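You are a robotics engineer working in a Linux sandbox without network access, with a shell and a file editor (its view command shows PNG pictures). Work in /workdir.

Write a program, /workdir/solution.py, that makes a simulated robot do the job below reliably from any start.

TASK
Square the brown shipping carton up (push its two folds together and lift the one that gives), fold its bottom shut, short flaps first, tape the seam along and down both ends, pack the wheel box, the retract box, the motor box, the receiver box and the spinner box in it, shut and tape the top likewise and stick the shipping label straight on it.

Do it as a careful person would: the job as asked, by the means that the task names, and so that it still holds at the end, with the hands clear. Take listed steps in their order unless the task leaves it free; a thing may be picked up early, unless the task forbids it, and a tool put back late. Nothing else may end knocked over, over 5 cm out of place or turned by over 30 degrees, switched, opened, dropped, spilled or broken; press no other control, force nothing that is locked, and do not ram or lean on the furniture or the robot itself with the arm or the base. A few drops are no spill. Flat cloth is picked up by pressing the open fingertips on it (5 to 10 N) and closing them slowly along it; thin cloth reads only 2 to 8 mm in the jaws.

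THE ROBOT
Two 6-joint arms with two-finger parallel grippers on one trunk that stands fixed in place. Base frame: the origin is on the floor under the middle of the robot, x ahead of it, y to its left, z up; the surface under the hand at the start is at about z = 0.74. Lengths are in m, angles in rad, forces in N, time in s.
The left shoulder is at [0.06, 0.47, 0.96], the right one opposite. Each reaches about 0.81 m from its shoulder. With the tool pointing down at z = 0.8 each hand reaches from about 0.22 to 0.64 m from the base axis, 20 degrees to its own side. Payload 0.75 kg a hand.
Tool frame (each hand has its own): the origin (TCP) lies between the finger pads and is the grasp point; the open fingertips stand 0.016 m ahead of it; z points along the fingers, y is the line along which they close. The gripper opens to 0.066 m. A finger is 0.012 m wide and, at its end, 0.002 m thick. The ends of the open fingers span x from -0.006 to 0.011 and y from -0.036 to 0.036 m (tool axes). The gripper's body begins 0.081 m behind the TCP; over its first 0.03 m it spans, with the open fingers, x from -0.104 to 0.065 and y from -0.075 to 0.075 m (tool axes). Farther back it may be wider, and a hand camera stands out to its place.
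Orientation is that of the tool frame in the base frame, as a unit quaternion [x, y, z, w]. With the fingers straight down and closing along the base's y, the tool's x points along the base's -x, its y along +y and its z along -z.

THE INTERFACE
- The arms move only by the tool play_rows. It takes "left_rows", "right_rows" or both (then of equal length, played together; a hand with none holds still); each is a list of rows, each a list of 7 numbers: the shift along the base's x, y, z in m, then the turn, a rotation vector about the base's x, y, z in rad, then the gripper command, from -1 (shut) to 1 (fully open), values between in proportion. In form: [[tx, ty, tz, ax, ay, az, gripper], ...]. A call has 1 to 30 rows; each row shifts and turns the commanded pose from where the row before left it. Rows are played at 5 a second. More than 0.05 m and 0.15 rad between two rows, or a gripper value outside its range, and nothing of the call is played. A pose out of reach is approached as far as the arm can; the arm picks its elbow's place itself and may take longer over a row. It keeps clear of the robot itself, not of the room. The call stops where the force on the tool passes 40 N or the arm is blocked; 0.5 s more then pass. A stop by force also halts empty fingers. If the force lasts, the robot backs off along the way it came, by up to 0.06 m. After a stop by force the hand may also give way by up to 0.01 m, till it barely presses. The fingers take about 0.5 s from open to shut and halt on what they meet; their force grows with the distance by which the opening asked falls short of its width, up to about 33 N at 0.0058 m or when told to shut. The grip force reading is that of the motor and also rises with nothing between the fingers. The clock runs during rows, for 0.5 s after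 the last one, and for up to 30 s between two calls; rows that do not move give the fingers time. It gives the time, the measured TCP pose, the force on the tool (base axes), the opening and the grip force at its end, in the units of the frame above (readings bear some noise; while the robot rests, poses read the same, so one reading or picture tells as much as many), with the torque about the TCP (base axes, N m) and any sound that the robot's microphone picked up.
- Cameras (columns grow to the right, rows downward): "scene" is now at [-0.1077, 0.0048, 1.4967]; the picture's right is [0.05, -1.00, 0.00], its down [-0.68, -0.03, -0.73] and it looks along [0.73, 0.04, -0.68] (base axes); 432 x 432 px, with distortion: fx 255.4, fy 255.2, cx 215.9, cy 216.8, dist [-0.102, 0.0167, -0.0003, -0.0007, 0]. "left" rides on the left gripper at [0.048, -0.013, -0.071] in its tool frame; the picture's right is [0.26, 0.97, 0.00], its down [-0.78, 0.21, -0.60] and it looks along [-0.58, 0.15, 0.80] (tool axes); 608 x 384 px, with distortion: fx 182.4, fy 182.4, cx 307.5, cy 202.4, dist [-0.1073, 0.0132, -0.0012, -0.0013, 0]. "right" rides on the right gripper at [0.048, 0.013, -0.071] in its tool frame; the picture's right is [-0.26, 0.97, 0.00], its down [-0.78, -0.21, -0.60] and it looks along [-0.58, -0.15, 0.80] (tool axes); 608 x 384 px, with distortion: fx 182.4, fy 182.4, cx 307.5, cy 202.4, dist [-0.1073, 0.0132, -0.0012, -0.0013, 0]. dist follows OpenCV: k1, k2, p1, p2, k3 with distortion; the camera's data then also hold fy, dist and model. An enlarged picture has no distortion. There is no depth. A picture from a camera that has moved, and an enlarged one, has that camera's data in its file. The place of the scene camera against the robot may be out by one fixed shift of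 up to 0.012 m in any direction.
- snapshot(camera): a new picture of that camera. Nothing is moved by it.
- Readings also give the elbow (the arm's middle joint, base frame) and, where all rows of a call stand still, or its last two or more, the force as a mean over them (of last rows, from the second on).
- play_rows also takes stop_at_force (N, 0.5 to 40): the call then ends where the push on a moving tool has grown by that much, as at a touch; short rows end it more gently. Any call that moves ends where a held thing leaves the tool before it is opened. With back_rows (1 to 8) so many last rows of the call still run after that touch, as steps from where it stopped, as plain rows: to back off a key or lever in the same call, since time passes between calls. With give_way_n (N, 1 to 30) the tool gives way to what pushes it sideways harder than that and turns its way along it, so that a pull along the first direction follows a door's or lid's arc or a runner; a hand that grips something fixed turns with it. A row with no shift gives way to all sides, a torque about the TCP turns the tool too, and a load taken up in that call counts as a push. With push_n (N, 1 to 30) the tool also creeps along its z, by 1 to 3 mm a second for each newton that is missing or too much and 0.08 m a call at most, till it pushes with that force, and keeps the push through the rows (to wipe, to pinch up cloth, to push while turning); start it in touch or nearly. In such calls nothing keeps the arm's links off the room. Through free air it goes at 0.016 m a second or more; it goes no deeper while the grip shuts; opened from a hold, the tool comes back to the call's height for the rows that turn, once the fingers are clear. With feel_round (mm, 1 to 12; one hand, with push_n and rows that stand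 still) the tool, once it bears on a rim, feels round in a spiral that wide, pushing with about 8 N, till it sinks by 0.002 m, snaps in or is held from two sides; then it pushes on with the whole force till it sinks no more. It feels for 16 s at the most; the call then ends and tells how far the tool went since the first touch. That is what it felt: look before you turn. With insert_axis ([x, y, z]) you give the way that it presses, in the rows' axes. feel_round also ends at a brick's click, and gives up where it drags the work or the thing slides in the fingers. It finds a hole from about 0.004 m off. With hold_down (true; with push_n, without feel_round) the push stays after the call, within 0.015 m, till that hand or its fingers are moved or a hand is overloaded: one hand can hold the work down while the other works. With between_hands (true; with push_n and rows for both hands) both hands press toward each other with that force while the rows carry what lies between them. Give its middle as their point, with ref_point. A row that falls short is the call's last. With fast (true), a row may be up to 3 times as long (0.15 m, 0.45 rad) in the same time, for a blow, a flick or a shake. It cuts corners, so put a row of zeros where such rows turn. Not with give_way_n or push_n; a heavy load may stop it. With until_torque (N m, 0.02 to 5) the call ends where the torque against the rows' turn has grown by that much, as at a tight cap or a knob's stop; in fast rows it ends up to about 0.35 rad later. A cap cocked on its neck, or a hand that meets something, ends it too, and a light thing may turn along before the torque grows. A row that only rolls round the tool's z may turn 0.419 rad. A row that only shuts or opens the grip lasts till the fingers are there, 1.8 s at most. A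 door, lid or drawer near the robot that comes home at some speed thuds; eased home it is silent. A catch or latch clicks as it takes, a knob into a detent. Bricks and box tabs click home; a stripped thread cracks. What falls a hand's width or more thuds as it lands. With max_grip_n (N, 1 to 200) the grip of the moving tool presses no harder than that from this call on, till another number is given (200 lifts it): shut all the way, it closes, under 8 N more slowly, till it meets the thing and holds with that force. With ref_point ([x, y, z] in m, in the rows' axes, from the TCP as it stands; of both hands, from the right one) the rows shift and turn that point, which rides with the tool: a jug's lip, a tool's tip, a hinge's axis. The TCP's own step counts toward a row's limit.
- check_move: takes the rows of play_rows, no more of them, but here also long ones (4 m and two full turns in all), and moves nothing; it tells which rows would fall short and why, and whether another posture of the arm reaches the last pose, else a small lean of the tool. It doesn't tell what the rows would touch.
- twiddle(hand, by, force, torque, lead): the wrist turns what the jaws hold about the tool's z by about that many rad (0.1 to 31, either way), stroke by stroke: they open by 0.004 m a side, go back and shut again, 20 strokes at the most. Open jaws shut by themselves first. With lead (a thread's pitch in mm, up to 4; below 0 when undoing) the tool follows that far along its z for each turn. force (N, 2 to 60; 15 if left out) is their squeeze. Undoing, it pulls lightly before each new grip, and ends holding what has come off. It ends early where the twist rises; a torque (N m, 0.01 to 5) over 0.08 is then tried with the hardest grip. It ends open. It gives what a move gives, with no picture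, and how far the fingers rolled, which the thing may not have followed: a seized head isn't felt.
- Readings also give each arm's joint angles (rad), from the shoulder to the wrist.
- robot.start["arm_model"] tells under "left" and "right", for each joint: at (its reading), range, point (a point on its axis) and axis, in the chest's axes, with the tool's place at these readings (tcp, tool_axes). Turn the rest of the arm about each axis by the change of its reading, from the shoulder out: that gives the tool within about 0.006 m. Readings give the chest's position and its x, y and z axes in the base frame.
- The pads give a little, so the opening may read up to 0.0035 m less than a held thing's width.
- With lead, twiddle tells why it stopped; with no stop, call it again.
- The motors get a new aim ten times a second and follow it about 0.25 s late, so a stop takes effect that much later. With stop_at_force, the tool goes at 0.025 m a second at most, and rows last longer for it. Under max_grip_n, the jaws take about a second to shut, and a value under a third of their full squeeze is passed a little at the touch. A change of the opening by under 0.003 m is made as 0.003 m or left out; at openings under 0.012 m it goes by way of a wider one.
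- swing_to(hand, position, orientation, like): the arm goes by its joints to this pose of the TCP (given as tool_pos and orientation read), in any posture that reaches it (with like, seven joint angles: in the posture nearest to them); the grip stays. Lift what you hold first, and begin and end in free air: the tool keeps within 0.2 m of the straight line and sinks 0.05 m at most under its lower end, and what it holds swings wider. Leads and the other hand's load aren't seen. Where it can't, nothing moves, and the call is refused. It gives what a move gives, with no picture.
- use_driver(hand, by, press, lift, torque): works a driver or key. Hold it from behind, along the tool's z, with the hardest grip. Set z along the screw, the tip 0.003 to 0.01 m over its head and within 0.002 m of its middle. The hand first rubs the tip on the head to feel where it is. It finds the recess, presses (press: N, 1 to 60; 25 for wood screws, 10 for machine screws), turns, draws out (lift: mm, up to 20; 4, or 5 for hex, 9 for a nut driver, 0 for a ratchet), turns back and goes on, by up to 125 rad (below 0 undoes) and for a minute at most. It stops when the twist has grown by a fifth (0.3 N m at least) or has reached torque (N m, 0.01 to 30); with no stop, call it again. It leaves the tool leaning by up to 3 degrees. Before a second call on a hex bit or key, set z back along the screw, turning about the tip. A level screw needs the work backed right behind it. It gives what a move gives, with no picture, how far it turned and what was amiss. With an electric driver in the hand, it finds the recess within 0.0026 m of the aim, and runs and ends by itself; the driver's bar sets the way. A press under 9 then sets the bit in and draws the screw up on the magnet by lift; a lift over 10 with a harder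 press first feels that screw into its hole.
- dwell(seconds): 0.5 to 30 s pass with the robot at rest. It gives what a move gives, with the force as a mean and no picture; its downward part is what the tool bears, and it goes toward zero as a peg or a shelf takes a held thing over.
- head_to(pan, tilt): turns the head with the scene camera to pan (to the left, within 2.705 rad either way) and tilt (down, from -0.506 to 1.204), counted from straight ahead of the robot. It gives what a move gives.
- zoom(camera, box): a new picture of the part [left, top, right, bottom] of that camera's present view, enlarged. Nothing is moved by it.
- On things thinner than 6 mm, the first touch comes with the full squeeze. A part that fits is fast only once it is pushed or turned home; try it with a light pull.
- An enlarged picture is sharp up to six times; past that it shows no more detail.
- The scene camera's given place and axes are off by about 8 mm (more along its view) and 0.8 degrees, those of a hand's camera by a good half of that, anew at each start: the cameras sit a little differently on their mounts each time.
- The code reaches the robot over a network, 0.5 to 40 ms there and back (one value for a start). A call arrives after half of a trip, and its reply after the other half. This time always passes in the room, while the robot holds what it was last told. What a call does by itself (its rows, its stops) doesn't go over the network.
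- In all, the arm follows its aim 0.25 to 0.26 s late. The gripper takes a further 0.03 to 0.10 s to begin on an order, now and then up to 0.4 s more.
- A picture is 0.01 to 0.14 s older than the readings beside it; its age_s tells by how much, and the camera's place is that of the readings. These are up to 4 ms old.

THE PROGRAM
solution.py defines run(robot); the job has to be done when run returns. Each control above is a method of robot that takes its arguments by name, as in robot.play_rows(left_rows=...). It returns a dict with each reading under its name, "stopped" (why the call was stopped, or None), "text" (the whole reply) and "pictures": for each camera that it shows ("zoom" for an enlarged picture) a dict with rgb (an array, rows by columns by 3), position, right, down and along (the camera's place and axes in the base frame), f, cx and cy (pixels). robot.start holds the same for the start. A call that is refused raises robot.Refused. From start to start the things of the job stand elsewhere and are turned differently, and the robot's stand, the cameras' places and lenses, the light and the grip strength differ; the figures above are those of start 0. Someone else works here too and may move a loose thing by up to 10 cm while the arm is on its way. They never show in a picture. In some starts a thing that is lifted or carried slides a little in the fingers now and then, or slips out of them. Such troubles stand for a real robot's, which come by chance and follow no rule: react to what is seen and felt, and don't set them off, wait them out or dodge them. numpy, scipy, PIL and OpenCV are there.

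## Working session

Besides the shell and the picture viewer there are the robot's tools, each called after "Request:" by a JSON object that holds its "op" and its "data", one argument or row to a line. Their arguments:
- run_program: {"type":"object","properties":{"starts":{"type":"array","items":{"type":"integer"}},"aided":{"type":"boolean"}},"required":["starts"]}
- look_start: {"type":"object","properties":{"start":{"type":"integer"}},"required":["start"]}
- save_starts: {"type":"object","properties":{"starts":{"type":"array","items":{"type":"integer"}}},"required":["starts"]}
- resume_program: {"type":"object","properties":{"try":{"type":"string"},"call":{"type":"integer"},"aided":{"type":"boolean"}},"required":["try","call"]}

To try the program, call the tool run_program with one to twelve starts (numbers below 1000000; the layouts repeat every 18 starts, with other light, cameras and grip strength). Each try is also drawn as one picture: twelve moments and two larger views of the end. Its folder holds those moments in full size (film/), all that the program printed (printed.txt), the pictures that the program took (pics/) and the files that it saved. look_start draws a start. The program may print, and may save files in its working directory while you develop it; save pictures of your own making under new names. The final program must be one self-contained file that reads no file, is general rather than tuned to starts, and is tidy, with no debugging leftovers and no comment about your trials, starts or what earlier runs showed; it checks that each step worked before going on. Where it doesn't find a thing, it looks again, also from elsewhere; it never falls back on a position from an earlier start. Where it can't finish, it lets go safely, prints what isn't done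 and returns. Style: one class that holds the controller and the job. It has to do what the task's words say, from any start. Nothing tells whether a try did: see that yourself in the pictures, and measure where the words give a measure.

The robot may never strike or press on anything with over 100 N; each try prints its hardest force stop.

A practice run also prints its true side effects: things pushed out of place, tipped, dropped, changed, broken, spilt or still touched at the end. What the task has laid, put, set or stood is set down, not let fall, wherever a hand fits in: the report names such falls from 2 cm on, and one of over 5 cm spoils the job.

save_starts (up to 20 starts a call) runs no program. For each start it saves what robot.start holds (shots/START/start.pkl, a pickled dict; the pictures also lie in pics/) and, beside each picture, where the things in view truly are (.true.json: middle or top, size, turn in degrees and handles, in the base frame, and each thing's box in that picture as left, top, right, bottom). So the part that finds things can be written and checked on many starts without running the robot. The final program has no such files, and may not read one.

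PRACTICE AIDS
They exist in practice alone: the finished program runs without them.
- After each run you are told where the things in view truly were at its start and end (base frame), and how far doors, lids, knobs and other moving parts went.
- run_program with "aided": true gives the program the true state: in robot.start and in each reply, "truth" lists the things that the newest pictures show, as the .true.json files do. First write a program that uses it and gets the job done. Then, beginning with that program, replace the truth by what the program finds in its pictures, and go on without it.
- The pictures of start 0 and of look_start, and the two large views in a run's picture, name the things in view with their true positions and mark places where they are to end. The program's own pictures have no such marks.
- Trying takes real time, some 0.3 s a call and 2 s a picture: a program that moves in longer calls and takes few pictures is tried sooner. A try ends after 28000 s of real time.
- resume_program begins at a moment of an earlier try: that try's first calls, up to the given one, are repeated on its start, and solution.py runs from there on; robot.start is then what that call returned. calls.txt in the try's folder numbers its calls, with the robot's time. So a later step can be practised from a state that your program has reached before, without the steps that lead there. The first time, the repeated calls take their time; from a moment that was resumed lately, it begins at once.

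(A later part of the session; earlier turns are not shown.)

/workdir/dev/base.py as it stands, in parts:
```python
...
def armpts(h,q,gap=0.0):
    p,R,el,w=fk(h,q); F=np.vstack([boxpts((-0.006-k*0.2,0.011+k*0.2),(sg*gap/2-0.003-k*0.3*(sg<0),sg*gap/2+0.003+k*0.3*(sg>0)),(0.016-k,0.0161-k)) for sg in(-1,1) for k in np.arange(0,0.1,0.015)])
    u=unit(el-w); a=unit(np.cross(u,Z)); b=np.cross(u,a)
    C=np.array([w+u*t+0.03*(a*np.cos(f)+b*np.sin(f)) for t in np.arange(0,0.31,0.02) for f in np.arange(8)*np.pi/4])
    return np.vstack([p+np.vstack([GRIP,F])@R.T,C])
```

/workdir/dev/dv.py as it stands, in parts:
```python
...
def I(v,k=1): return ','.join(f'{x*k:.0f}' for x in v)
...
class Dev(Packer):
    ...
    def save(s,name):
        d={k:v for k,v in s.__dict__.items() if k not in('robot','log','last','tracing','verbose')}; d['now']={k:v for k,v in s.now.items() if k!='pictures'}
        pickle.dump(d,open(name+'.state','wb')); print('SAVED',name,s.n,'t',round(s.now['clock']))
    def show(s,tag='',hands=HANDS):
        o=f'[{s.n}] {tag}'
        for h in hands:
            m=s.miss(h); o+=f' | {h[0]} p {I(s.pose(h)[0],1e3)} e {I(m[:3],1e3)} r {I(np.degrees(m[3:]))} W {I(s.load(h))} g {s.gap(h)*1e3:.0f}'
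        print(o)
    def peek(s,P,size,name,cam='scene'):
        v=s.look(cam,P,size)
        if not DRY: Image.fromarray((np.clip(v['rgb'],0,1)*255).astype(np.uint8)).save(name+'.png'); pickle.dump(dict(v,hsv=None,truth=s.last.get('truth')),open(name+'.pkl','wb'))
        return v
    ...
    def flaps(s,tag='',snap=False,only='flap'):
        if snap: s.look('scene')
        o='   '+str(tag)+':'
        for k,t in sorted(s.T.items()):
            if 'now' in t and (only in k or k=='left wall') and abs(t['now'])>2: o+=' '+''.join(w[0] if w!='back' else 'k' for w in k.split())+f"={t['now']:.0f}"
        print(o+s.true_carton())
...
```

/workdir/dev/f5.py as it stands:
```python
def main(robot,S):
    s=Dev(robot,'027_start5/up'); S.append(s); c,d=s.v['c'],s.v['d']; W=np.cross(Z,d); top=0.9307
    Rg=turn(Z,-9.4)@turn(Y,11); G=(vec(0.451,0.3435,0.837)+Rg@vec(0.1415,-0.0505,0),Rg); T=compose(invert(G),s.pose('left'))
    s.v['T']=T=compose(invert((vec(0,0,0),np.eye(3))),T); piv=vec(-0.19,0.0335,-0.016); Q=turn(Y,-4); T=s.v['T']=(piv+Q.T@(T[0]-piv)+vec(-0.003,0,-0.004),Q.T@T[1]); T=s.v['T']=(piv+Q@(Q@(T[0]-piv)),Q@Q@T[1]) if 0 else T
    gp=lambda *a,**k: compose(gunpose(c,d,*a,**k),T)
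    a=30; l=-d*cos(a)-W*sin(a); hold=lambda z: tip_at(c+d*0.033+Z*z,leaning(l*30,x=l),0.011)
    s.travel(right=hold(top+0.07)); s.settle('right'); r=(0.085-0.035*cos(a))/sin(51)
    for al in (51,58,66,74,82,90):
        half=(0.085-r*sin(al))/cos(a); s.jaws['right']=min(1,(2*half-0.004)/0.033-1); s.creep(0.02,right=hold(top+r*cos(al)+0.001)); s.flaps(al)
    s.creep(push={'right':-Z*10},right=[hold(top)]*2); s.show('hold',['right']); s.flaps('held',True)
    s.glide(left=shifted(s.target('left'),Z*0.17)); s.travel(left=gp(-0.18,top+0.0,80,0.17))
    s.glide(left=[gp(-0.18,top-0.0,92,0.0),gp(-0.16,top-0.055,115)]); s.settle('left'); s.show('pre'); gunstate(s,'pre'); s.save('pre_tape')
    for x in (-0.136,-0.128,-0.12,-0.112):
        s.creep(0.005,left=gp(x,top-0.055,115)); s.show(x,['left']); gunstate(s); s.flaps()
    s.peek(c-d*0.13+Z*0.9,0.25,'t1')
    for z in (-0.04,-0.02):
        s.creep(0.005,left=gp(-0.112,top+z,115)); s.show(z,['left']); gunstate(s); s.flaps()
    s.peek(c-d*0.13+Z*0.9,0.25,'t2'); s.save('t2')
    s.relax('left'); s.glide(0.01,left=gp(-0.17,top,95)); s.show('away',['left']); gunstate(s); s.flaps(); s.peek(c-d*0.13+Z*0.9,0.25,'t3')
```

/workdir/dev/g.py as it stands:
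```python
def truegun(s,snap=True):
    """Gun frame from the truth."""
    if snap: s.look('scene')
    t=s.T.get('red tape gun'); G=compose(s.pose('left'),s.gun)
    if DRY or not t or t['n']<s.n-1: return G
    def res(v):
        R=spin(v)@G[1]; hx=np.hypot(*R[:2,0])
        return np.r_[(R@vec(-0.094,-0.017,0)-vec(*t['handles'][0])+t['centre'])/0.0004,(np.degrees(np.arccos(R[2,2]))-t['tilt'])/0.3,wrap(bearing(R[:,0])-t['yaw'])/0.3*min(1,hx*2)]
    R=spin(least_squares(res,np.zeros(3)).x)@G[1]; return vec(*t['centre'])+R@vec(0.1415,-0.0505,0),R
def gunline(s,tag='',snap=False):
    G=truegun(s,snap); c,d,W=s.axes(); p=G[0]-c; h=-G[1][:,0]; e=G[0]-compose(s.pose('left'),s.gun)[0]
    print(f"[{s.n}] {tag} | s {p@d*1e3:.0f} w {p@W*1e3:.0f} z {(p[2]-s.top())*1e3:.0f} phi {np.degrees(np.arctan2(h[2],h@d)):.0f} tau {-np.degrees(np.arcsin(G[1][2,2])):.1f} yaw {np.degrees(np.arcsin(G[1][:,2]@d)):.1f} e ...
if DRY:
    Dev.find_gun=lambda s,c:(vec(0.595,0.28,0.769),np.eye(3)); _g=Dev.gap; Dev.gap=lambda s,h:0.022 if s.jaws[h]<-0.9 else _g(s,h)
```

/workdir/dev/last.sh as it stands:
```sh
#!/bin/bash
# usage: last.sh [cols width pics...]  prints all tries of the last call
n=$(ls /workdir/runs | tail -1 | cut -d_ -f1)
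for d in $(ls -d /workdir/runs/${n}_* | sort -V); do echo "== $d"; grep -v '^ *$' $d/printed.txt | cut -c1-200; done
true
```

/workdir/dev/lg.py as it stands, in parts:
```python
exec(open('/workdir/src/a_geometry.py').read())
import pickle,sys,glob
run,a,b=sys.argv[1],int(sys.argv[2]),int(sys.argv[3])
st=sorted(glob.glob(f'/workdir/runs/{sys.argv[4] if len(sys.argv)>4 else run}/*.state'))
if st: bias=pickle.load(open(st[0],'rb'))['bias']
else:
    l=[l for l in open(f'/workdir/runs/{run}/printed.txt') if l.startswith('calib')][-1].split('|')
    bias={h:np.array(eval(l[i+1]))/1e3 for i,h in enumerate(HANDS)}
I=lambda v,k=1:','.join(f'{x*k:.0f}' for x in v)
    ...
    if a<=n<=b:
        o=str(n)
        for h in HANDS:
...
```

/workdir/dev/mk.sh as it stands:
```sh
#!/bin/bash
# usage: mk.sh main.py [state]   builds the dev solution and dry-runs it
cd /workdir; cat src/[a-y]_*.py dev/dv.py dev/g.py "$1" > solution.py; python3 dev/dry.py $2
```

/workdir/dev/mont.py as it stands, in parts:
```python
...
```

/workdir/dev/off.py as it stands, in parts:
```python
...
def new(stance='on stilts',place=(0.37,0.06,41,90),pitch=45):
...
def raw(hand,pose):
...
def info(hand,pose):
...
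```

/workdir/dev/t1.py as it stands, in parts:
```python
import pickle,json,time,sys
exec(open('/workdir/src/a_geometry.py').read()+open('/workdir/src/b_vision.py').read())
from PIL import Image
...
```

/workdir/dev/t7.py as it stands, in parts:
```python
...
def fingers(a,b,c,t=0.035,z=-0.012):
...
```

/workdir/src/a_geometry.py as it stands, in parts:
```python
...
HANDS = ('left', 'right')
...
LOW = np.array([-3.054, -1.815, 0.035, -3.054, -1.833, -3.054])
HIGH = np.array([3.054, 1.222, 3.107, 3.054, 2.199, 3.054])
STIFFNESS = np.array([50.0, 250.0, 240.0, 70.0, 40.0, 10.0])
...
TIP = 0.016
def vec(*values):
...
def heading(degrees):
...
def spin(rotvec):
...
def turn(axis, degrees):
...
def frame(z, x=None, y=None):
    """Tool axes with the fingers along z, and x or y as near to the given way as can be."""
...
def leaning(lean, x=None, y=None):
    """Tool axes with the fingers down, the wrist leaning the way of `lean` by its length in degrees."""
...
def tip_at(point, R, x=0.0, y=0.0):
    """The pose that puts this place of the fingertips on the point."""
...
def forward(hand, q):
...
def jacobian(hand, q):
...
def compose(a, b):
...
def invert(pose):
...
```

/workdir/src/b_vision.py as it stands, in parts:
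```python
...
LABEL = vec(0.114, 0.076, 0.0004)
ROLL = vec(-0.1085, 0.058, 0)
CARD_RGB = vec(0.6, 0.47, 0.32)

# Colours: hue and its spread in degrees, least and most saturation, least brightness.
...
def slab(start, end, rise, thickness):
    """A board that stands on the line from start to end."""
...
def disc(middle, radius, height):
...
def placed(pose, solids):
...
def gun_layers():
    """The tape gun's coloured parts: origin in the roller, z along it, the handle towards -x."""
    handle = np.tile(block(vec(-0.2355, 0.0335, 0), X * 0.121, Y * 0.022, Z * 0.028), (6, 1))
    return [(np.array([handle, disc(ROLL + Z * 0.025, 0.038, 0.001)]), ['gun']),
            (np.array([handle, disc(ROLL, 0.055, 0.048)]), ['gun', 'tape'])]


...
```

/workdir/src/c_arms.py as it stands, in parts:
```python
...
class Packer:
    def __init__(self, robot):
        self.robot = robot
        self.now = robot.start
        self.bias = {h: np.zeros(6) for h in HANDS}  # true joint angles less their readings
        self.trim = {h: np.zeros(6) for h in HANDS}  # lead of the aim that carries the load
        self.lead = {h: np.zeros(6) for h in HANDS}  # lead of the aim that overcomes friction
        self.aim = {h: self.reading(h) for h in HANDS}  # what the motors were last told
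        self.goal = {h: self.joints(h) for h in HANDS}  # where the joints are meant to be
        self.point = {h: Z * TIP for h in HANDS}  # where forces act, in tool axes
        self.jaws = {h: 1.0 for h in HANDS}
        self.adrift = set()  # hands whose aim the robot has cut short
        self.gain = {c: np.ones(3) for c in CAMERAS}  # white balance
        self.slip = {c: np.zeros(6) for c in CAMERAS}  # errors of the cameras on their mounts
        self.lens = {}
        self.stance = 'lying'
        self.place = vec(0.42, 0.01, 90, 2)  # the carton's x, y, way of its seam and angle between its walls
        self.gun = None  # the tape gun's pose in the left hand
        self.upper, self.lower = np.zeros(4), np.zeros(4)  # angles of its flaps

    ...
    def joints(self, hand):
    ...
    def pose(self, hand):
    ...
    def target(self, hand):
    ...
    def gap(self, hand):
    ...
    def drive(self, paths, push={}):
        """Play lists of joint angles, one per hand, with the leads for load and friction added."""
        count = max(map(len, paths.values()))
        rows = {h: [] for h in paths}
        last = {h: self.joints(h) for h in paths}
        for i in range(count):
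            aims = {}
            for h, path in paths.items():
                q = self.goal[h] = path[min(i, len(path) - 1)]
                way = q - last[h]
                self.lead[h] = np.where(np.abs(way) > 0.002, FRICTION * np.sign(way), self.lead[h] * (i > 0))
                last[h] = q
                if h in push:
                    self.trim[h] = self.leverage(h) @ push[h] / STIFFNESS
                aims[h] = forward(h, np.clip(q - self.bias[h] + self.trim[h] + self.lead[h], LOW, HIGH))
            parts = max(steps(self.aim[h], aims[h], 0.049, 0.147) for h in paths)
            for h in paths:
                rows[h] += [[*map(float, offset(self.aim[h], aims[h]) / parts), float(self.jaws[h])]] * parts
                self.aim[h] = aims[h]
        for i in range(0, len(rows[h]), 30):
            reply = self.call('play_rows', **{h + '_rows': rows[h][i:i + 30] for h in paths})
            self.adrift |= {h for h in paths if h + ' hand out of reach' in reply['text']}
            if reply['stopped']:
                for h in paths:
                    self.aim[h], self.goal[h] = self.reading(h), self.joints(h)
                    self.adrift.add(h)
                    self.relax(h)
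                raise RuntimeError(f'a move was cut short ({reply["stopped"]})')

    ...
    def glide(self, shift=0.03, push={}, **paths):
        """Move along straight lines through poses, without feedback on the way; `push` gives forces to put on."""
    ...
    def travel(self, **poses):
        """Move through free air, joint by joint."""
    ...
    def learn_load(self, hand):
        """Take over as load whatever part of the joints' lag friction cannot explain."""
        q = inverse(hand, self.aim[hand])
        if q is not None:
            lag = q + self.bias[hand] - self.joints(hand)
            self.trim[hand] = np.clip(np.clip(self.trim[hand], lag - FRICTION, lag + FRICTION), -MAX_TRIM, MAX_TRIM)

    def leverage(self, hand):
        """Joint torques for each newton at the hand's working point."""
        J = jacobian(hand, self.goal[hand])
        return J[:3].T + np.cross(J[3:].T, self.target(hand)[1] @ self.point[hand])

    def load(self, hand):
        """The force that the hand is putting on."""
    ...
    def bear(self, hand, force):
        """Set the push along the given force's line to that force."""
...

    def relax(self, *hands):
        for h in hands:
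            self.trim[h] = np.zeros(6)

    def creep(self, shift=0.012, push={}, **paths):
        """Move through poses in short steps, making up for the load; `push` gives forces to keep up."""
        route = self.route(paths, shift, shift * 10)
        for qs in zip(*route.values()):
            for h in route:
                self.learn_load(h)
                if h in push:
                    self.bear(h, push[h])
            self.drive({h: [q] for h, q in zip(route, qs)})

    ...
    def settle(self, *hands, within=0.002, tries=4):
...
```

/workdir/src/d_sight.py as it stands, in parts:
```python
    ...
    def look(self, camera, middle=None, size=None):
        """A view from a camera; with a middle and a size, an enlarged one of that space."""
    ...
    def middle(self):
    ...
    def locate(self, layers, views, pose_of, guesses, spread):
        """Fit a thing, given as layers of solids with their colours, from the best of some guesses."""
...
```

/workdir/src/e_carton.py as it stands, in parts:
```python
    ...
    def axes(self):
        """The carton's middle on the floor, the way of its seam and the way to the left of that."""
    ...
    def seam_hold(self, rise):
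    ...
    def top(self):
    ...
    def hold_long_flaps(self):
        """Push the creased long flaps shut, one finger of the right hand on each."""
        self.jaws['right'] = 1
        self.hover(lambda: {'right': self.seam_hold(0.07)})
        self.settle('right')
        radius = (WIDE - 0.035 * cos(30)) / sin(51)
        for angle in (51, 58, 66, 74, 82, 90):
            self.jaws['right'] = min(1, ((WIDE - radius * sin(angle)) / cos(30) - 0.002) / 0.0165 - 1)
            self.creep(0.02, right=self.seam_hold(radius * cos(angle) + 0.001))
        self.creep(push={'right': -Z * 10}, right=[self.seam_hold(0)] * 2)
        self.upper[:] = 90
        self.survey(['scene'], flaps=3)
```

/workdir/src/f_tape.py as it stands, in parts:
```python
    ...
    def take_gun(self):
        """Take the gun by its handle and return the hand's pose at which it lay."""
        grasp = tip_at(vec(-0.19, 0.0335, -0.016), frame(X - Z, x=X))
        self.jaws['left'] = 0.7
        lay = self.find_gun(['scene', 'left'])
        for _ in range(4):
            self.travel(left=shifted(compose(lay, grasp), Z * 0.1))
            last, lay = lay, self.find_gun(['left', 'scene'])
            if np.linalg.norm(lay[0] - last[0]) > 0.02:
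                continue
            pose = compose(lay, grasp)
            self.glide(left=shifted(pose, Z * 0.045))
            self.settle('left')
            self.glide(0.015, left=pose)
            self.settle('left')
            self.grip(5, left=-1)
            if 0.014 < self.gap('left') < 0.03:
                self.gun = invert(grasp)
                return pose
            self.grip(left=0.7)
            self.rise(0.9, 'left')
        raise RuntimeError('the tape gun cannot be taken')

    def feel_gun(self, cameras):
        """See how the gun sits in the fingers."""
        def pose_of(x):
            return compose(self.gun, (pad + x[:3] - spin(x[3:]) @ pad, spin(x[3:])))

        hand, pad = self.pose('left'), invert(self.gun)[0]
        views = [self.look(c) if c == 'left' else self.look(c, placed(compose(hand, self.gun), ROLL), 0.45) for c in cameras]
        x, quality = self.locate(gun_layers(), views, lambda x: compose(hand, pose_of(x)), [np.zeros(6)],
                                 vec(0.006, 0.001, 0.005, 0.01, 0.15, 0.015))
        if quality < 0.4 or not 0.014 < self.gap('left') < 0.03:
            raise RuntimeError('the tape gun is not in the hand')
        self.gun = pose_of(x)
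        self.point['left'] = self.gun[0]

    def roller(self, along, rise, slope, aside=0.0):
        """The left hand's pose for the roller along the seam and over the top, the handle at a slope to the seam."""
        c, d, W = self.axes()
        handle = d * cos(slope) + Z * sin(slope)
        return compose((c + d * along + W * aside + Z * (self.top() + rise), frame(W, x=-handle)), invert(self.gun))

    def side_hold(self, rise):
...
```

```bash
cd /workdir; bash dev/last.sh; python3 dev/mont.py 5 380 runs/045_start5/a?.png
```

```text
== /workdir/runs/045_start5
[193] pre | s -151 w -4 z -43 phi 112 tau 0.1 yaw 0.9 err 0,-4,8 g 22
[195] (-0.136, -0.048, 112, 2, 0) | s -137 w 3 z -59 phi 112 tau -2.1 yaw 0.1 err -1,-3,7 g 22
[197] (-0.136, -0.048, 112, 4, 0) | s -138 w 3 z -62 phi 110 tau -3.0 yaw 1.1 err -7,-4,4 g 22
[199] (-0.136, -0.048, 112, 6, 0) | s -140 w 0 z -69 phi 106 tau -2.9 yaw 1.0 err -20,-5,-5 g 23
  <200 play_rows> heard: rip
[201] (-0.136, -0.01, 112, 6, 1) | s -138 w -3 z -24 phi 107 tau -2.8 yaw 1.3 err -19,-6,-4 g 23
   : kbf=87 fbf=87 lbf=91 lw=88 rbf=90 in 384,51,921 yaw 39
  <203 play_rows> heard: rip
[204] (-0.135, 0.004, 110, 5, 1) | s -137 w -2 z -15 phi 106 tau -2.9 yaw 0.3 err -18,-3,-3 g 23
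[206] (-0.13, 0.011, 105, 4, -1) | s -138 w -5 z -9 phi 100 tau -3.2 yaw 4.4 err -19,-7,-1 g 23
[208] (-0.12, 0.012, 100, 2, -4) | s -138 w 1 z -11 phi 94 tau -3.0 yaw 2.1 err -18,-6,2 g 23
  <209 play_rows> left hand OOR: row 4 (row 4: the arm would meet the other arm; short by 0.008 m and 0.017 rad)
[210] (-0.1, 0.012, 95, 1, -8) | s -137 w 10 z -17 phi 89 tau -4.1 yaw -0.4 err -19,-4,3 g 23
   : kbf=87 fbf=87 lbf=91 lw=88 rbf=90 in 384,51,921 yaw 39
```

View /workdir/view/a.png

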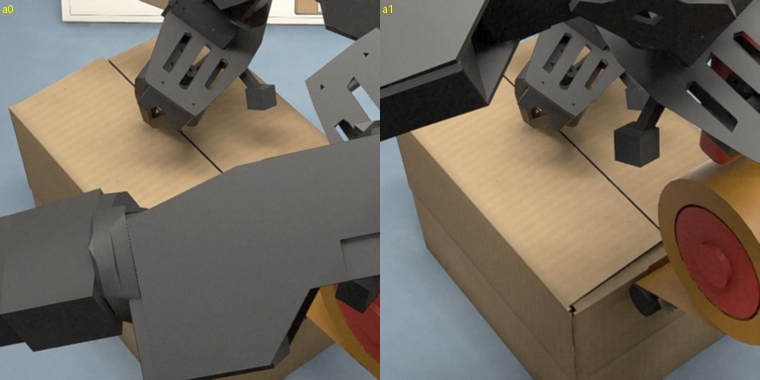

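```bash
cd /workdir; python3 - <<'E'
import re
p='src/c_arms.py'; s=open(p).read()
s=s.replace("""                if h in push:
                    self.trim[h] = self.leverage(h) @ push[h] / STIFFNESS
                aims[h] = forward(h, np.clip(q - self.bias[h] + self.trim[h] + self.lead[h], LOW, HIGH))
""","""                lead = self.trim[h] + self.lead[h] + self.strain(h, push.get(h, np.zeros(3)))
                aims[h] = forward(h, np.clip(q - self.bias[h] + lead, LOW, HIGH))
""")
a=s.index("    def leverage(self, hand):"); b=s.index("    def relax(")
s=s[:a]+'''    def strain(self, hand, push):
        """How far the joints give under a push of the fingertips or the roller, and under the gun's weight."""
        J, R = jacobian(hand, self.goal[hand]), self.target(hand)[1]
        loads = [(Z * TIP, push)]
        if hand == 'left' and self.gun:
            loads = [(self.gun[0], push), (placed(self.gun, GUN_CENTRE), Z * GUN_WEIGHT)]
        return sum(np.r_[force, np.cross(R @ point, force)] for point, force in loads) @ J / STIFFNESS

'''+s[b:]
s=s.replace("lag = q + self.bias[hand] - self.joints(hand)\n","lag = q + self.bias[hand] - self.joints(hand) - self.strain(hand, np.zeros(3))\n")
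s=s.replace('''    def creep(self, shift=0.012, push={}, **paths):
        """Move through poses in short steps, making up for the load; `push` gives forces to keep up."""''','''    def creep(self, shift, **paths):
        """Move through poses in short steps, making up for the load."""''')
s=s.replace("""                if h in push:
                    self.bear(h, push[h])
""","")
s=s.replace("        self.point = {h: Z * TIP for h in HANDS}  # where forces act, in tool axes\n","")
open(p,'w').write(s)
p='src/b_vision.py'; s=open(p).read()
s=s.replace("ROLL = vec(-0.1085, 0.058, 0)\n","ROLL = vec(-0.1085, 0.058, 0)\nGUN_CENTRE, GUN_WEIGHT = vec(-0.12, 0.045, 0), 3.5\n")
open(p,'w').write(s)
p='src/e_carton.py'; s=open(p).read()
s=s.replace("self.creep(push={'right': -Z * 10}, right=[self.seam_hold(0)] * 2)","self.glide(push={'right': -Z * 9}, right=[self.seam_hold(0)] * 2)")
open(p,'w').write(s)
p='src/f_tape.py'; s=open(p).read()
s=s.replace("        self.point['left'] = self.gun[0]\n","")
s=s.replace("frame(X - Z, x=X))","leaning(-X * 42, x=X))")
open(p,'w').write(s)
p='dev/dv.py'; s=open(p).read()
s=s.replace(" W {I(s.load(h))}"," T {I(s.trim[h],1e3)}")
open(p,'w').write(s)
E
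cat > dev/t9.py <<'E'
exec(open('/workdir/dev/off.py').read())
def gapof(s,L,Rr,g=0.04):
    A=base.armpts('left',raw('left',L),0.022); B=base.armpts('right',raw('right',Rr),g); return cKDTree(A).query(B)[0].min()
for pitch in (40,45,50):
  s=new('on stilts',(0.38,0.05,39,90),pitch); c,d,W=s.axes()
  for al in (0.033,0.05,0.07):
    for ang,lean in ((-150,30),(-130,30),(-150,20)):
      way=heading(39+ang); H=tip_at(c+d*al+Z*s.top(),leaning(way*lean,x=way),0.011)
      print(pitch,al,ang,lean,'reach %.3f'%info('right',H)[0],' '.join('%.3f'%gapof(s,s.roller(*p),H) for p in((-0.11,-0.04,122),(-0.11,0.0,115),(-0.09,0,110),(-0.09,0,95))))
E
python3 dev/t9.py
```

```text
40 0.033 -150 30 reach 0.569 0.065 0.052 0.041 0.019
40 0.033 -130 30 reach 0.584 0.086 0.068 0.059 0.045Traceback (most recent call last):
  File "/workdir/dev/t9.py", line 9, in <module>
    print(pitch,al,ang,lean,'reach %.3f'%info('right',H)[0],' '.join('%.3f'%gapof(s,s.roller(*p),H) for p in((-0.11,-0.04,122),(-0.11,0.0,115),(-0.09,0,110),(-0.09,0,95))))
                                                            ~~~~~~~~^^^^^^^^^^^^^^^^^^^^^^^^^^^^^^^^^^^^^^^^^^^^^^^^^^^^^^^^^^^^^^^^^^^^^^^^^^^^^^^^^^^^^^^^^^^^^^^^^^^^^^^
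  File "/workdir/dev/t9.py", line 9, in <genexpr>
    print(pitch,al,ang,lean,'reach %.3f'%info('right',H)[0],' '.join('%.3f'%gapof(s,s.roller(*p),H) for p in((-0.11,-0.04,122),(-0.11,0.0,115),(-0.09,0,110),(-0.09,0,95))))
                                                                            ~~~~~^^^^^^^^^^^^^^^^^^
  File "/workdir/dev/t9.py", line 3, in gapof
    A=base.armpts('left',raw('left',L),0.022); B=base.armpts('right',raw('right',Rr),g); return cKDTree(A).query(B)[0].min()
                                                 ~~~~~~~~~~~^^^^^^^^^^^^^^^^^^^^^^^^^^^
  File "/workdir/dev/base.py", line 240, in armpts
    p,R,el,w=fk(h,q); F=np.vstack([boxpts((-0.006-k*0.2,0.011+k*0.2),(sg*gap/2-0.003-k*0.3*(sg<0),sg*gap/2+0.003+k*0.3*(sg>0)),(0.016-k,0.0161-k)) for sg in(-1,1) for k in np.arange(0,0.1,0.015)])
             ~~^^^^^
  File "/workdir/dev/base.py", line 20, in fk
    R=r([0,0,s],q[0])@r([0,1,0],q[1]); el=SH[h]+R@A(0.0596,0,0.3)
                ~^^^
TypeError: 'NoneType' object is not subscriptable
```

```bash
cd /workdir; cat > dev/m2.py <<'E'
def main(robot,S):
    s=Dev(robot,'042_start5/held'); S.append(s)
    lay=s.v['lay']=s.take_gun()
    G=compose(lay,s.gun)
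    s.glide(0.03,left=[compose((G[0]+Z*z,turn(G[1][:,1],a)@G[1]),invert(s.gun)) for a,z in((20,0.005),(40,0.015),(60,0.03),(65,0.1))])
    s.feel_gun(['left']); gunline(s,'lift',True); print('pitch',np.degrees(np.arccos(s.gun[1][2,0]))); s.show('',['left'])
    R=s.roller; c,d,W=s.axes()
    s.travel(left=R(-0.1,0.02,85,0.19))
    s.glide(left=[R(-0.17,0.0,95,0.12),R(-0.16,-0.035,110,0.0)]); s.show('',['left']); s.settle('left'); s.feel_gun(['left']); s.glide(left=R(-0.15,-0.042,122)); s.show('',['left']); s.settle('left'); gunline(s,'pre',True); s.show('',['left'])
    print('pitch',np.degrees(np.arccos(s.gun[1][2,0]))); s.save('pre')
    def go(*pts,sh=0.01):
        for p in pts:
            s.glide(sh,{'left':d*p[3]+Z*p[4]},left=R(*p[:3])); gunline(s,str(p),True)
        s.flaps(only='bottom')
    go((-0.136,-0.042,122,2,0),(-0.136,-0.042,122,4.5,0),(-0.136,-0.01,122,4.5,1))
    s.peek(s.middle(),0.3,'a0')
    go((-0.135,0.004,120,4.5,1),(-0.13,0.011,116,4,0),(-0.12,0.012,112,2,-3),(-0.10,0.012,110,0,-6))
    s.peek(s.middle(),0.3,'a1')
    if (compose(s.pose('left'),s.gun)[0]-c)@d<-0.118: return
    s.relax('right'); s.glide(right=[s.seam_hold(0.03)]); s.jaws['right']=-1; s.glide(right=[s.side_hold(0.03),s.side_hold(0.008)]); s.settle('right'); s.glide(0.01,{'right':-Z*10},right=s.side_hold(0)); s.flaps(snap=True,only='bottom')
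    s.save('mid')
    go((-0.05,0.012,90,1,-7),(0.03,0.012,75,1,-7),(0.10,0.012,55,1,-7))
    s.peek(s.middle(),0.4,'a2'); s.save('end')
    go((0.12,0.012,48,1,-6),(0.132,0.008,42,-1,-4),(0.136,0,38,-4,-2),(0.136,-0.02,35,-4.5,-1),(0.136,-0.048,35,-4.5,-1))
    s.peek(s.middle(),0.4,'a3'); s.save('wall')
    go((0.136,-0.048,50,-4,0),(0.14,-0.048,65,-4,0),(0.17,-0.048,65,0,0))
    s.peek(s.middle(),0.4,'a4'); s.show()
E
bash dev/mk.sh dev/m2.py 042_start5/held
```

```text
DRY 
         ~~~~^^^^^^^^^
  File "/workdir/solution.py", line 1042, in main
    s.glide(0.03,left=[compose((G[0]+Z*z,turn(G[1][:,1],a)@G[1]),invert(s.gun)) for a,z in((20,0.005),(40,0.015),(60,0.03),(65,0.1))])
    ~~~~~~~^^^^^^^^^^^^^^^^^^^^^^^^^^^^^^^^^^^^^^^^^^^^^^^^^^^^^^^^^^^^^^^^^^^^^^^^^^^^^^^^^^^^^^^^^^^^^^^^^^^^^^^^^^^^^^^^^^^^^^^^^^^
  File "/workdir/solution.py", line 444, in glide
    self.drive(self.route(paths, shift, 0.12), push)
               ~~~~~~~~~~^^^^^^^^^^^^^^^^^^^^
  File "/workdir/solution.py", line 438, in route
    out[h] += [self.solve(h, between(here[h], there[h], (k + 1) / count)) for k in range(count)]
               ~~~~~~~~~~^^^^^^^^^^^^^^^^^^^^^^^^^^^^^^^^^^^^^^^^^^^^^^^^
  File "/workdir/solution.py", line 398, in solve
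    raise RuntimeError(f'the {hand} hand cannot reach {pose[0].round(3)}')
RuntimeError: the left hand cannot reach [0.506 0.314 1.049]

dry ok 176
```

```bash
cd /workdir; python3 - <<'E'
s=open('dev/m2.py').read()
s=s.replace("(G[0]+Z*z,turn(G[1][:,1],a)@G[1]),invert(s.gun)) for a,z in((20,0.005),(40,0.015),(60,0.03),(65,0.1))","(G[0]+Z*z-G[1][:,0]*b,turn(G[1][:,1],a)@G[1]),invert(s.gun)) for a,z,b in((20,0.008,0.01),(40,0.02,0.05),(60,0.04,0.13),(70,0.12,0.22))")
open('dev/m2.py','w').write(s)
E
bash dev/mk.sh dev/m2.py 042_start5/held
```

```text
DRY 176 left q [ 0.62  0.29  2.4  -1.85  0.35 -0.77] [ 0.58  0.19  2.33 -1.04  0.28 -1.63]
dry ok 237
```

Request:
{"op": "resume_program", "data": {
  "try": "042_start5",
  "call": 164,
  "aided": true
}}

```text
start 5: the program ran to its end; ended at 227 s after 46 calls; force stops 0; side effects: spares carton back bottom is still touched; spares carton front bottom is still touched; tape gun is still touched; picture: runs/046_start5/film.png
truly, at the start (base frame, m): wheel box middle [0.549, -0.226, 0.755], turned 5.0 degrees; brown shipping carton inside top [0.39, 0.105, 0.828], turned -90.0 degrees; retract box middle [0.455, -0.412, 0.756], turned -5.0 degrees; motor box middle [0.296, -0.28, 0.76], turned 18.0 degrees; receiver box middle [0.636, -0.187, 0.752], turned 76.0 degrees; spinner box middle [0.356, -0.363, 0.761], turned -173.0 degrees; shipping label middle [0.52, 0.465, 0.815], turned -90.0 degrees; brown shipping carton left wall middle [0.435, 0.14, 0.749], turned to 2.0 degrees (shut 90.0, open 0.0); brown shipping carton left bottom flap middle [0.345, 0.14, 0.749], turned to 0.0 degrees (shut 90.0, open 0.0); brown shipping carton front bottom flap middle [0.341, 0.105, 0.742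], turned to 0.0 degrees (shut 90.0, open 0.0); brown shipping carton left top flap middle [0.525, 0.14, 0.749], turned to 0.0 degrees (shut 90.0, open 0.0); red tape gun middle [0.454, 0.33, 0.769], turned 0.0 degrees; brown shipping carton back bottom flap middle [0.341, -0.065, 0.752], turned to 0.0 degrees (shut 90.0, open 0.0); brown shipping carton back wall middle [0.435, -0.065, 0.752], turned to 178.0 degrees (shut 90.0, open 0.0); brown shipping carton back top flap middle [0.529, -0.065, 0.752], turned to 0.0 degrees (shut 90.0, open 0.0); label feeder middle [0.546, 0.465, 0.777], turned -90.0 degrees
truly, at the end (base frame, m): brown shipping carton middle [0.328, 0.118, 0.876], turned -141.0 degrees; wheel box middle [0.547, -0.229, 0.755], turned 6.0 degrees; brown shipping carton inside top [0.383, 0.051, 0.921], turned -141.0 degrees; retract box middle [0.455, -0.412, 0.756], turned -5.0 degrees; motor box middle [0.296, -0.28, 0.76], turned 18.0 degrees; receiver box middle [0.636, -0.187, 0.752], turned 76.0 degrees; spinner box middle [0.356, -0.363, 0.761], turned -173.0 degrees; shipping label middle [0.52, 0.465, 0.815], turned -90.0 degrees; brown shipping carton left bottom flap middle [0.442, 0.1, 0.922], turned to 91.3 degrees (shut 90.0, open 0.0); brown shipping carton front bottom flap middle [0.355, 0.084, 0.929], turned to 86.9 degrees (shut 90.0, open 0.0); brown shipping carton back bottom flap middle [0.408, 0.015, 0.929], turned to 87.1 degrees (shut 90.0, open 0.0); red tape gun middle [0.209, -0.087, 1.054], turned 8.0 degrees; brown shipping carton right bottom flap middle [0.321, -0.001, 0.923], turned to 89.6 degrees (shut 90.0, open 0.0); brown shipping carton back wall middle [0.435, -0.019, 0.876], turned to 91.2 degrees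 (shut 90.0, open 0.0); brown shipping carton right wall middle [0.287, -0.027, 0.876], turned to 88.8 degrees (shut 90.0, open 0.0); brown shipping carton left top flap middle [0.477, 0.127, 0.787], turned to -1.2 degrees (shut 90.0, open 0.0)
truly, parts that move: brown shipping carton left wall turns from 90 (shut) to 0 (open) degrees: 2 at the start, 2 to 92.6 on the way, 88.8 at the end; brown shipping carton left bottom flap turns from 90 (shut) to 0 (open) degrees: 0 at the start, -1.2 to 172 on the way, 91.3 at the end; brown shipping carton front bottom flap turns from 90 (shut) to 0 (open) degrees: 0 at the start, -3.4 to 90.3 on the way, 86.9 at the end; brown shipping carton left top flap turns from 90 (shut) to 0 (open) degrees: 0 at the start, -1.4 to 0 on the way, -1.2 at the end; brown shipping carton back bottom flap turns from 90 (shut) to 0 (open) degrees: 0 at the start, -20.4 to 90.4 on the way, 87.1 at the end; brown shipping carton back wall turns from 90 (shut) to 0 (open) degrees: 178 at the start, 87.4 to 178 on the way, 91.2 at the end; brown shipping carton back top flap turns from 90 (shut) to 0 (open) degrees: 0 at the start, -2.5 to 2.9 on the way, 1.9 at the end; brown shipping carton right bottom flap turns from 90 (shut) to 0 (open) degrees: 89.6 at the start, 89.6 to 89.7 on the way, 89.6 at the end
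```

```bash
cd /workdir; bash dev/last.sh; python3 dev/mont.py 5 380 runs/046_start5/a?.png
```

```text
== /workdir/runs/046_start5
[183] lift | s 157 w 234 z -52 phi 107 tau -13.0 yaw 50.9 err -1,-16,12 g 22
pitch 42.22041903037678
[183]  | l p 303,331,1072 e 3,16,-4 r 10,4,5 T -8,31,11,-80,49,107 g 22
[185]  | l p 190,-116,1058 e 12,5,-19 r 0,-1,6 T -8,31,11,-80,49,107 g 22
[190]  | l p 150,-127,1051 e -2,-0,5 r -0,0,-1 T 6,-26,11,-14,11,21 g 22
[194] pre | s -147 w -27 z -26 phi 125 tau 7.9 yaw 4.9 err 4,-26,17 g 22
[194]  | l p 152,-128,1045 e 0,-1,-1 r 0,-0,-0 T 6,-2,2,-19,13,29 g 22
pitch 51.054637218494506
SAVED pre 194 t 219
[196] (-0.136, -0.042, 122, 2, 0) | s -140 w -26 z -37 phi 124 tau 7.0 yaw 5.8 err -1,-29,13 g 22
[198] (-0.136, -0.042, 122, 4.5, 0) | s -140 w -29 z -46 phi 120 tau 7.0 yaw 5.3 err -11,-29,3 g 23
[200] (-0.136, -0.01, 122, 4.5, 1) | s -139 w -24 z -15 phi 119 tau 7.9 yaw 2.2 err -12,-26,-1 g 23
   : kbf=87 fbf=87 lbf=91 lw=88 rbf=90 true 380,49,876 yaw 39
[203] (-0.135, 0.004, 120, 4.5, 1) | s -134 w -29 z 4 phi 119 tau 7.1 yaw 4.6 err -11,-29,1 g 23
[205] (-0.13, 0.011, 116, 4, 0) | s -131 w -26 z 9 phi 114 tau 7.9 yaw 2.1 err -11,-26,2 g 23
[207] (-0.12, 0.012, 112, 2, -3) | s -132 w -27 z 4 phi 109 tau 7.9 yaw 3.0 err -11,-28,3 g 23
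[209] (-0.1, 0.012, 110, 0, -6) | s -133 w -25 z 5 phi 107 tau 9.2 yaw 3.7 err -1,-31,11 g 22
   : kbf=87 fbf=87 lbf=91 lw=89 rbf=90 true 381,50,876 yaw 39
```

View /workdir/view/a.png

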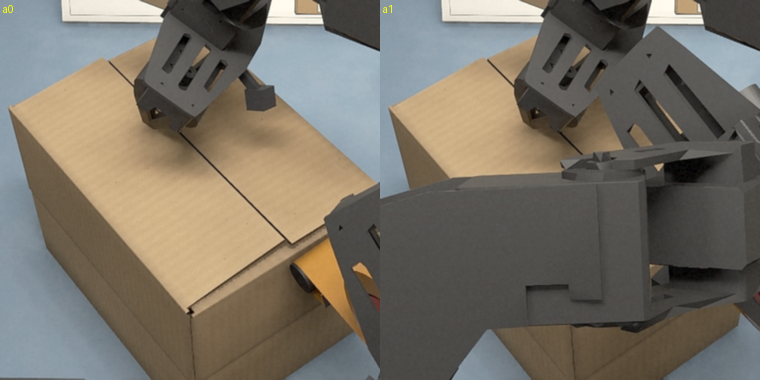

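```bash
cd /workdir; ls runs/046_start5/fit*; python3 dev/mont.py 1 1216 runs/046_start5/fit00[34].jpg
```

```text
runs/046_start5/fit001.jpg
runs/046_start5/fit002.jpg
runs/046_start5/fit003.jpg
runs/046_start5/fit004.jpg
```

View /workdir/view/a.png

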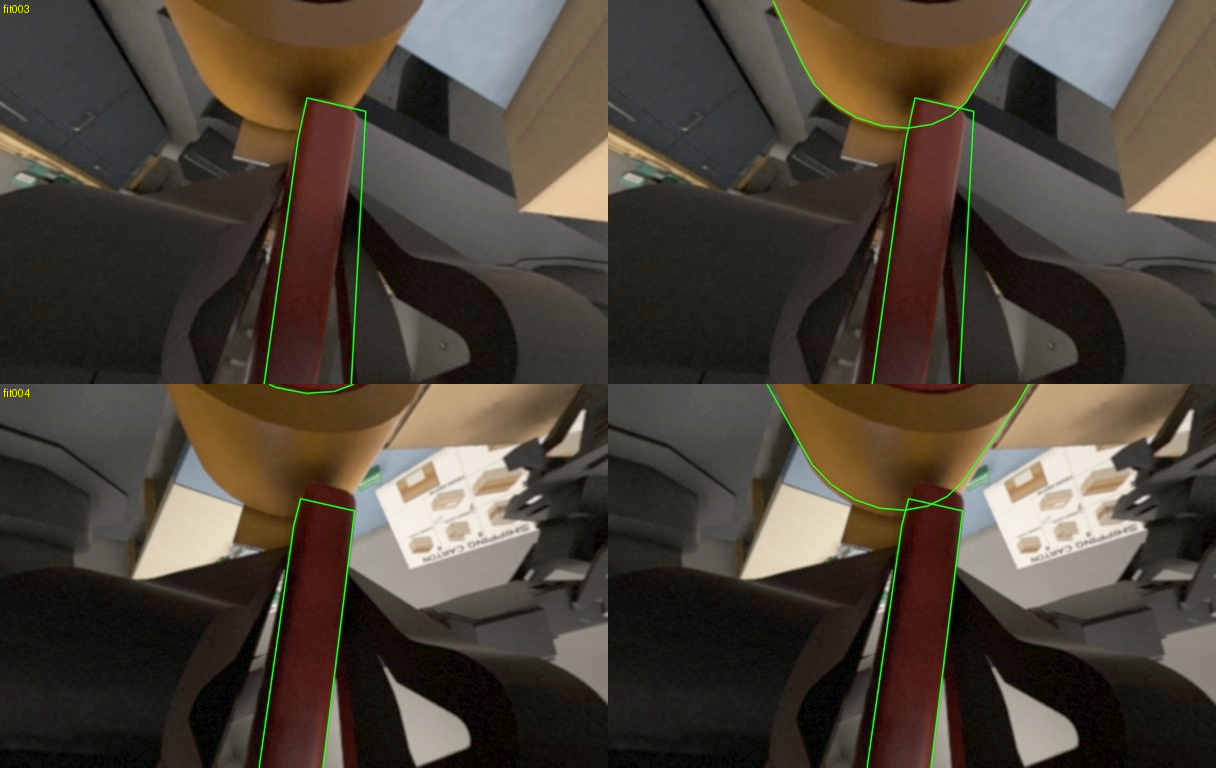

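```bash
cd /workdir; python3 dev/lg.py 046_start5 170 183 | cut -d'|' -f1,2; python3 - <<'E'
p='/workdir/src/b_vision.py'; s=open(p).read()
s=s.replace("""            (np.array([handle, disc(ROLL, 0.055, 0.048)]), ['gun', 'tape'])]""","""            (np.array([handle, disc(ROLL, 0.055, 0.048), ribbon]), ['gun', 'tape'])]""")
s=s.replace("""    return [(np.array([handle, disc(ROLL + Z""","""    ribbon = np.tile(slab(vec(-0.06, 0.085, -0.024), vec(-0.006, -0.008, -0.024), Z * 0.048, X * 0.001), (6, 1))
    return [(np.array([handle, disc(ROLL + Z""")
open(p,'w').write(s)
p='/workdir/src/f_tape.py'; s=open(p).read()
a=s.index("    def feel_gun("); b=s.index("    def roller(")
s=s[:a]+'''    def feel_gun(self):
        """Show the gun to the scene camera to see how it sits in the fingers."""
        def pose_of(x):
            return compose(self.gun, (pad + x[:3] - spin(x[3:]) @ pad, spin(x[3:])))

        self.travel(left=self.roller(0.08, 0.93 - self.top(), 48, 0.2))
        self.settle('left', within=0.004)
        hand, pad = self.pose('left'), invert(self.gun)[0]
        view = self.look('scene', placed(compose(hand, self.gun), ROLL), 0.45)
        x, quality = self.locate(gun_layers(), [view], lambda x: compose(hand, pose_of(x)), [np.zeros(6)],
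                                 vec(0.006, 0.0005, 0.005, 0.005, 0.12, 0.005))
        if quality < 0.4 or not 0.014 < self.gap('left') < 0.03:
            raise RuntimeError('the tape gun is not in the hand')
        self.gun = pose_of(x)

'''+s[b:]
open(p,'w').write(s)
s=open('/workdir/dev/m2.py').read()
a=s.index("    s.glide(0.03,left=[compose"); b=s.index("    def go(")
s=s[:a]+'''    s.relax('left')
    s.glide(0.03,left=[compose((G[0]+Z*z-G[1][:,0]*b,turn(G[1][:,1],a)@G[1]),invert(s.gun)) for a,z,b in((20,0.008,0.01),(40,0.02,0.05),(60,0.04,0.13),(70,0.12,0.22))])
    s.feel_gun(); gunline(s,'felt',True); print('pitch',np.degrees(np.arccos(s.gun[1][2,0])),LASTQ); s.show('',['left']); s.peek(placed(compose(s.pose('left'),s.gun),ROLL),0.45,'g0'); s.save('felt')
    R=s.roller; c,d,W=s.axes()
    s.glide(left=[R(-0.1,0.02,85,0.19),R(-0.17,0.0,95,0.12),R(-0.16,-0.035,110,0.0),R(-0.15,-0.042,122)]); s.show('',['left']); s.settle('left'); gunline(s,'pre',True); s.show('',['left'])
    s.save('pre')
'''+s[b:]
s=s.replace("go((-0.135,0.004,120,4.5,1),(-0.13,0.011,116,4,0),(-0.12,0.012,112,2,-3),(-0.10,0.012,110,0,-6))","go((-0.135,0.004,120,4.5,1),(-0.128,0.016,116,3,1),(-0.115,0.016,112,1,0),(-0.11,0.012,110,0,-6))")
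open('/workdir/dev/m2.py','w').write(s)
E
bash dev/mk.sh dev/m2.py 042_start5/held
```

```text
170 | l 401,317,803 e -1,3,5 r 1,2,1 F 1,0,3 g56 
171 | l 400,320,795 e -3,6,-3 r -2,1,4 F 1,-1,3 g56 
172 | l 399,320,797 e -3,6,-1 r -1,1,3 F 1,0,-5 g56 
173 | l 398,320,794 e -4,6,-4 r -1,1,4 F -2,2,3 g56 
174 | l 398,320,795 e -4,5,-3 r -2,1,5 F 0,2,-0 g56 
175 | l 397,316,750 e -6,2,-3 r -3,1,5 F -2,3,5 g56 
176 | l 400,317,752 e -2,2,-1 r -1,0,2 F -1,-0,0 g56 
177 | l 402,317,753 e 0,3,-0 r -0,0,1 F -2,1,-0 g56 
178 | l 402,318,752 e -1,4,-1 r 0,0,1 F 0,-2,-2 g56 
179 | l 402,318,753 e -0,3,-0 r -0,0,2 F 1,1,-4 g56 
180 | l 401,318,752 e -1,3,-1 r 0,0,1 F -0,0,-0 g22 
181 | l 294,333,1059 e 2,18,-3 r 10,4,5 F 2,-1,-8 g22 
DRY 176 left q [ 0.62  0.29  2.4  -1.85  0.35 -0.77] [ 0.58  0.19  2.33 -1.04  0.28 -1.63]
dry ok 202
```

Request:
{"op": "resume_program", "data": {
  "try": "042_start5",
  "call": 164,
  "aided": true
}}

```text
start 5: the program ran to its end; ended at 257 s after 75 calls; force stops 0; side effects: spares carton back bottom is still touched; tape gun is still touched; picture: runs/047_start5/film.png
truly, at the start (base frame, m): wheel box middle [0.549, -0.226, 0.755], turned 5.0 degrees; brown shipping carton inside top [0.39, 0.105, 0.828], turned -90.0 degrees; retract box middle [0.455, -0.412, 0.756], turned -5.0 degrees; motor box middle [0.296, -0.28, 0.76], turned 18.0 degrees; receiver box middle [0.636, -0.187, 0.752], turned 76.0 degrees; spinner box middle [0.356, -0.363, 0.761], turned -173.0 degrees; shipping label middle [0.52, 0.465, 0.815], turned -90.0 degrees; brown shipping carton left wall middle [0.435, 0.14, 0.749], turned to 2.0 degrees (shut 90.0, open 0.0); brown shipping carton left bottom flap middle [0.345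, 0.14, 0.749], turned to 0.0 degrees (shut 90.0, open 0.0); brown shipping carton front bottom flap middle [0.341, 0.105, 0.742], turned to 0.0 degrees (shut 90.0, open 0.0); brown shipping carton left top flap middle [0.525, 0.14, 0.749], turned to 0.0 degrees (shut 90.0, open 0.0); red tape gun middle [0.454, 0.33, 0.769], turned 0.0 degrees; brown shipping carton back bottom flap middle [0.341, -0.065, 0.752], turned to 0.0 degrees (shut 90.0, open 0.0); brown shipping carton back wall middle [0.435, -0.065, 0.752], turned to 178.0 degrees (shut 90.0, open 0.0); brown shipping carton back top flap middle [0.529, -0.065, 0.752], turned to 0.0 degrees (shut 90.0, open 0.0); label feeder middle [0.546, 0.465, 0.777], turned -90.0 degrees
truly, at the end (base frame, m): brown shipping carton middle [0.327, 0.118, 0.876], turned -141.0 degrees; wheel box middle [0.547, -0.229, 0.755], turned 6.0 degrees; brown shipping carton inside top [0.382, 0.051, 0.921], turned -141.0 degrees; retract box middle [0.455, -0.412, 0.756], turned -5.0 degrees; motor box middle [0.296, -0.28, 0.76], turned 18.0 degrees; receiver box middle [0.636, -0.187, 0.752], turned 76.0 degrees; spinner box middle [0.356, -0.363, 0.761], turned -173.0 degrees; shipping label middle [0.52, 0.465, 0.815], turned -90.0 degrees; brown shipping carton back bottom flap middle [0.405, 0.014, 0.929], turned to 87.1 degrees (shut 90.0, open 0.0); brown shipping carton back wall middle [0.432, -0.02, 0.876], turned to 92.0 degrees (shut 90.0, open 0.0); red tape gun middle [0.507, 0.143, 1.083], turned -134.0 degrees; brown shipping carton right bottom flap middle [0.32, -0.001, 0.923], turned to 89.7 degrees (shut 90.0, open 0.0); brown shipping carton front bottom flap middle [0.355, 0.085, 0.929], turned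 to 87.0 degrees (shut 90.0, open 0.0); brown shipping carton right wall middle [0.285, -0.028, 0.876], turned to 88.0 degrees (shut 90.0, open 0.0); brown shipping carton back top flap middle [0.432, -0.019, 0.783], turned to 1.4 degrees (shut 90.0, open 0.0); brown shipping carton left wall middle [0.475, 0.126, 0.876], turned to 88.0 degrees (shut 90.0, open 0.0)
truly, parts that move: brown shipping carton left wall turns from 90 (shut) to 0 (open) degrees: 2 at the start, 2 to 88 on the way, 88 at the end; brown shipping carton left bottom flap turns from 90 (shut) to 0 (open) degrees: 0 at the start, 0 to 91.4 on the way, 91.3 at the end; brown shipping carton front bottom flap turns from 90 (shut) to 0 (open) degrees: 0 at the start, 0 to 87 on the way, 87 at the end; brown shipping carton left top flap turns from 90 (shut) to 0 (open) degrees: 0 at the start, -1.2 to 0 on the way, -1.2 at the end; brown shipping carton back bottom flap turns from 90 (shut) to 0 (open) degrees: 0 at the start, 0 to 87.1 on the way, 87.1 at the end; brown shipping carton back wall turns from 90 (shut) to 0 (open) degrees: 178 at the start, 92 to 178 on the way, 92 at the end; brown shipping carton back top flap turns from 90 (shut) to 0 (open) degrees: 0 at the start, 0 to 1.8 on the way, 1.4 at the end; brown shipping carton right bottom flap turns from 90 (shut) to 0 (open) degrees: 89.6 at the start, 89.6 to 89.7 on the way, 89.7 at the end
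```

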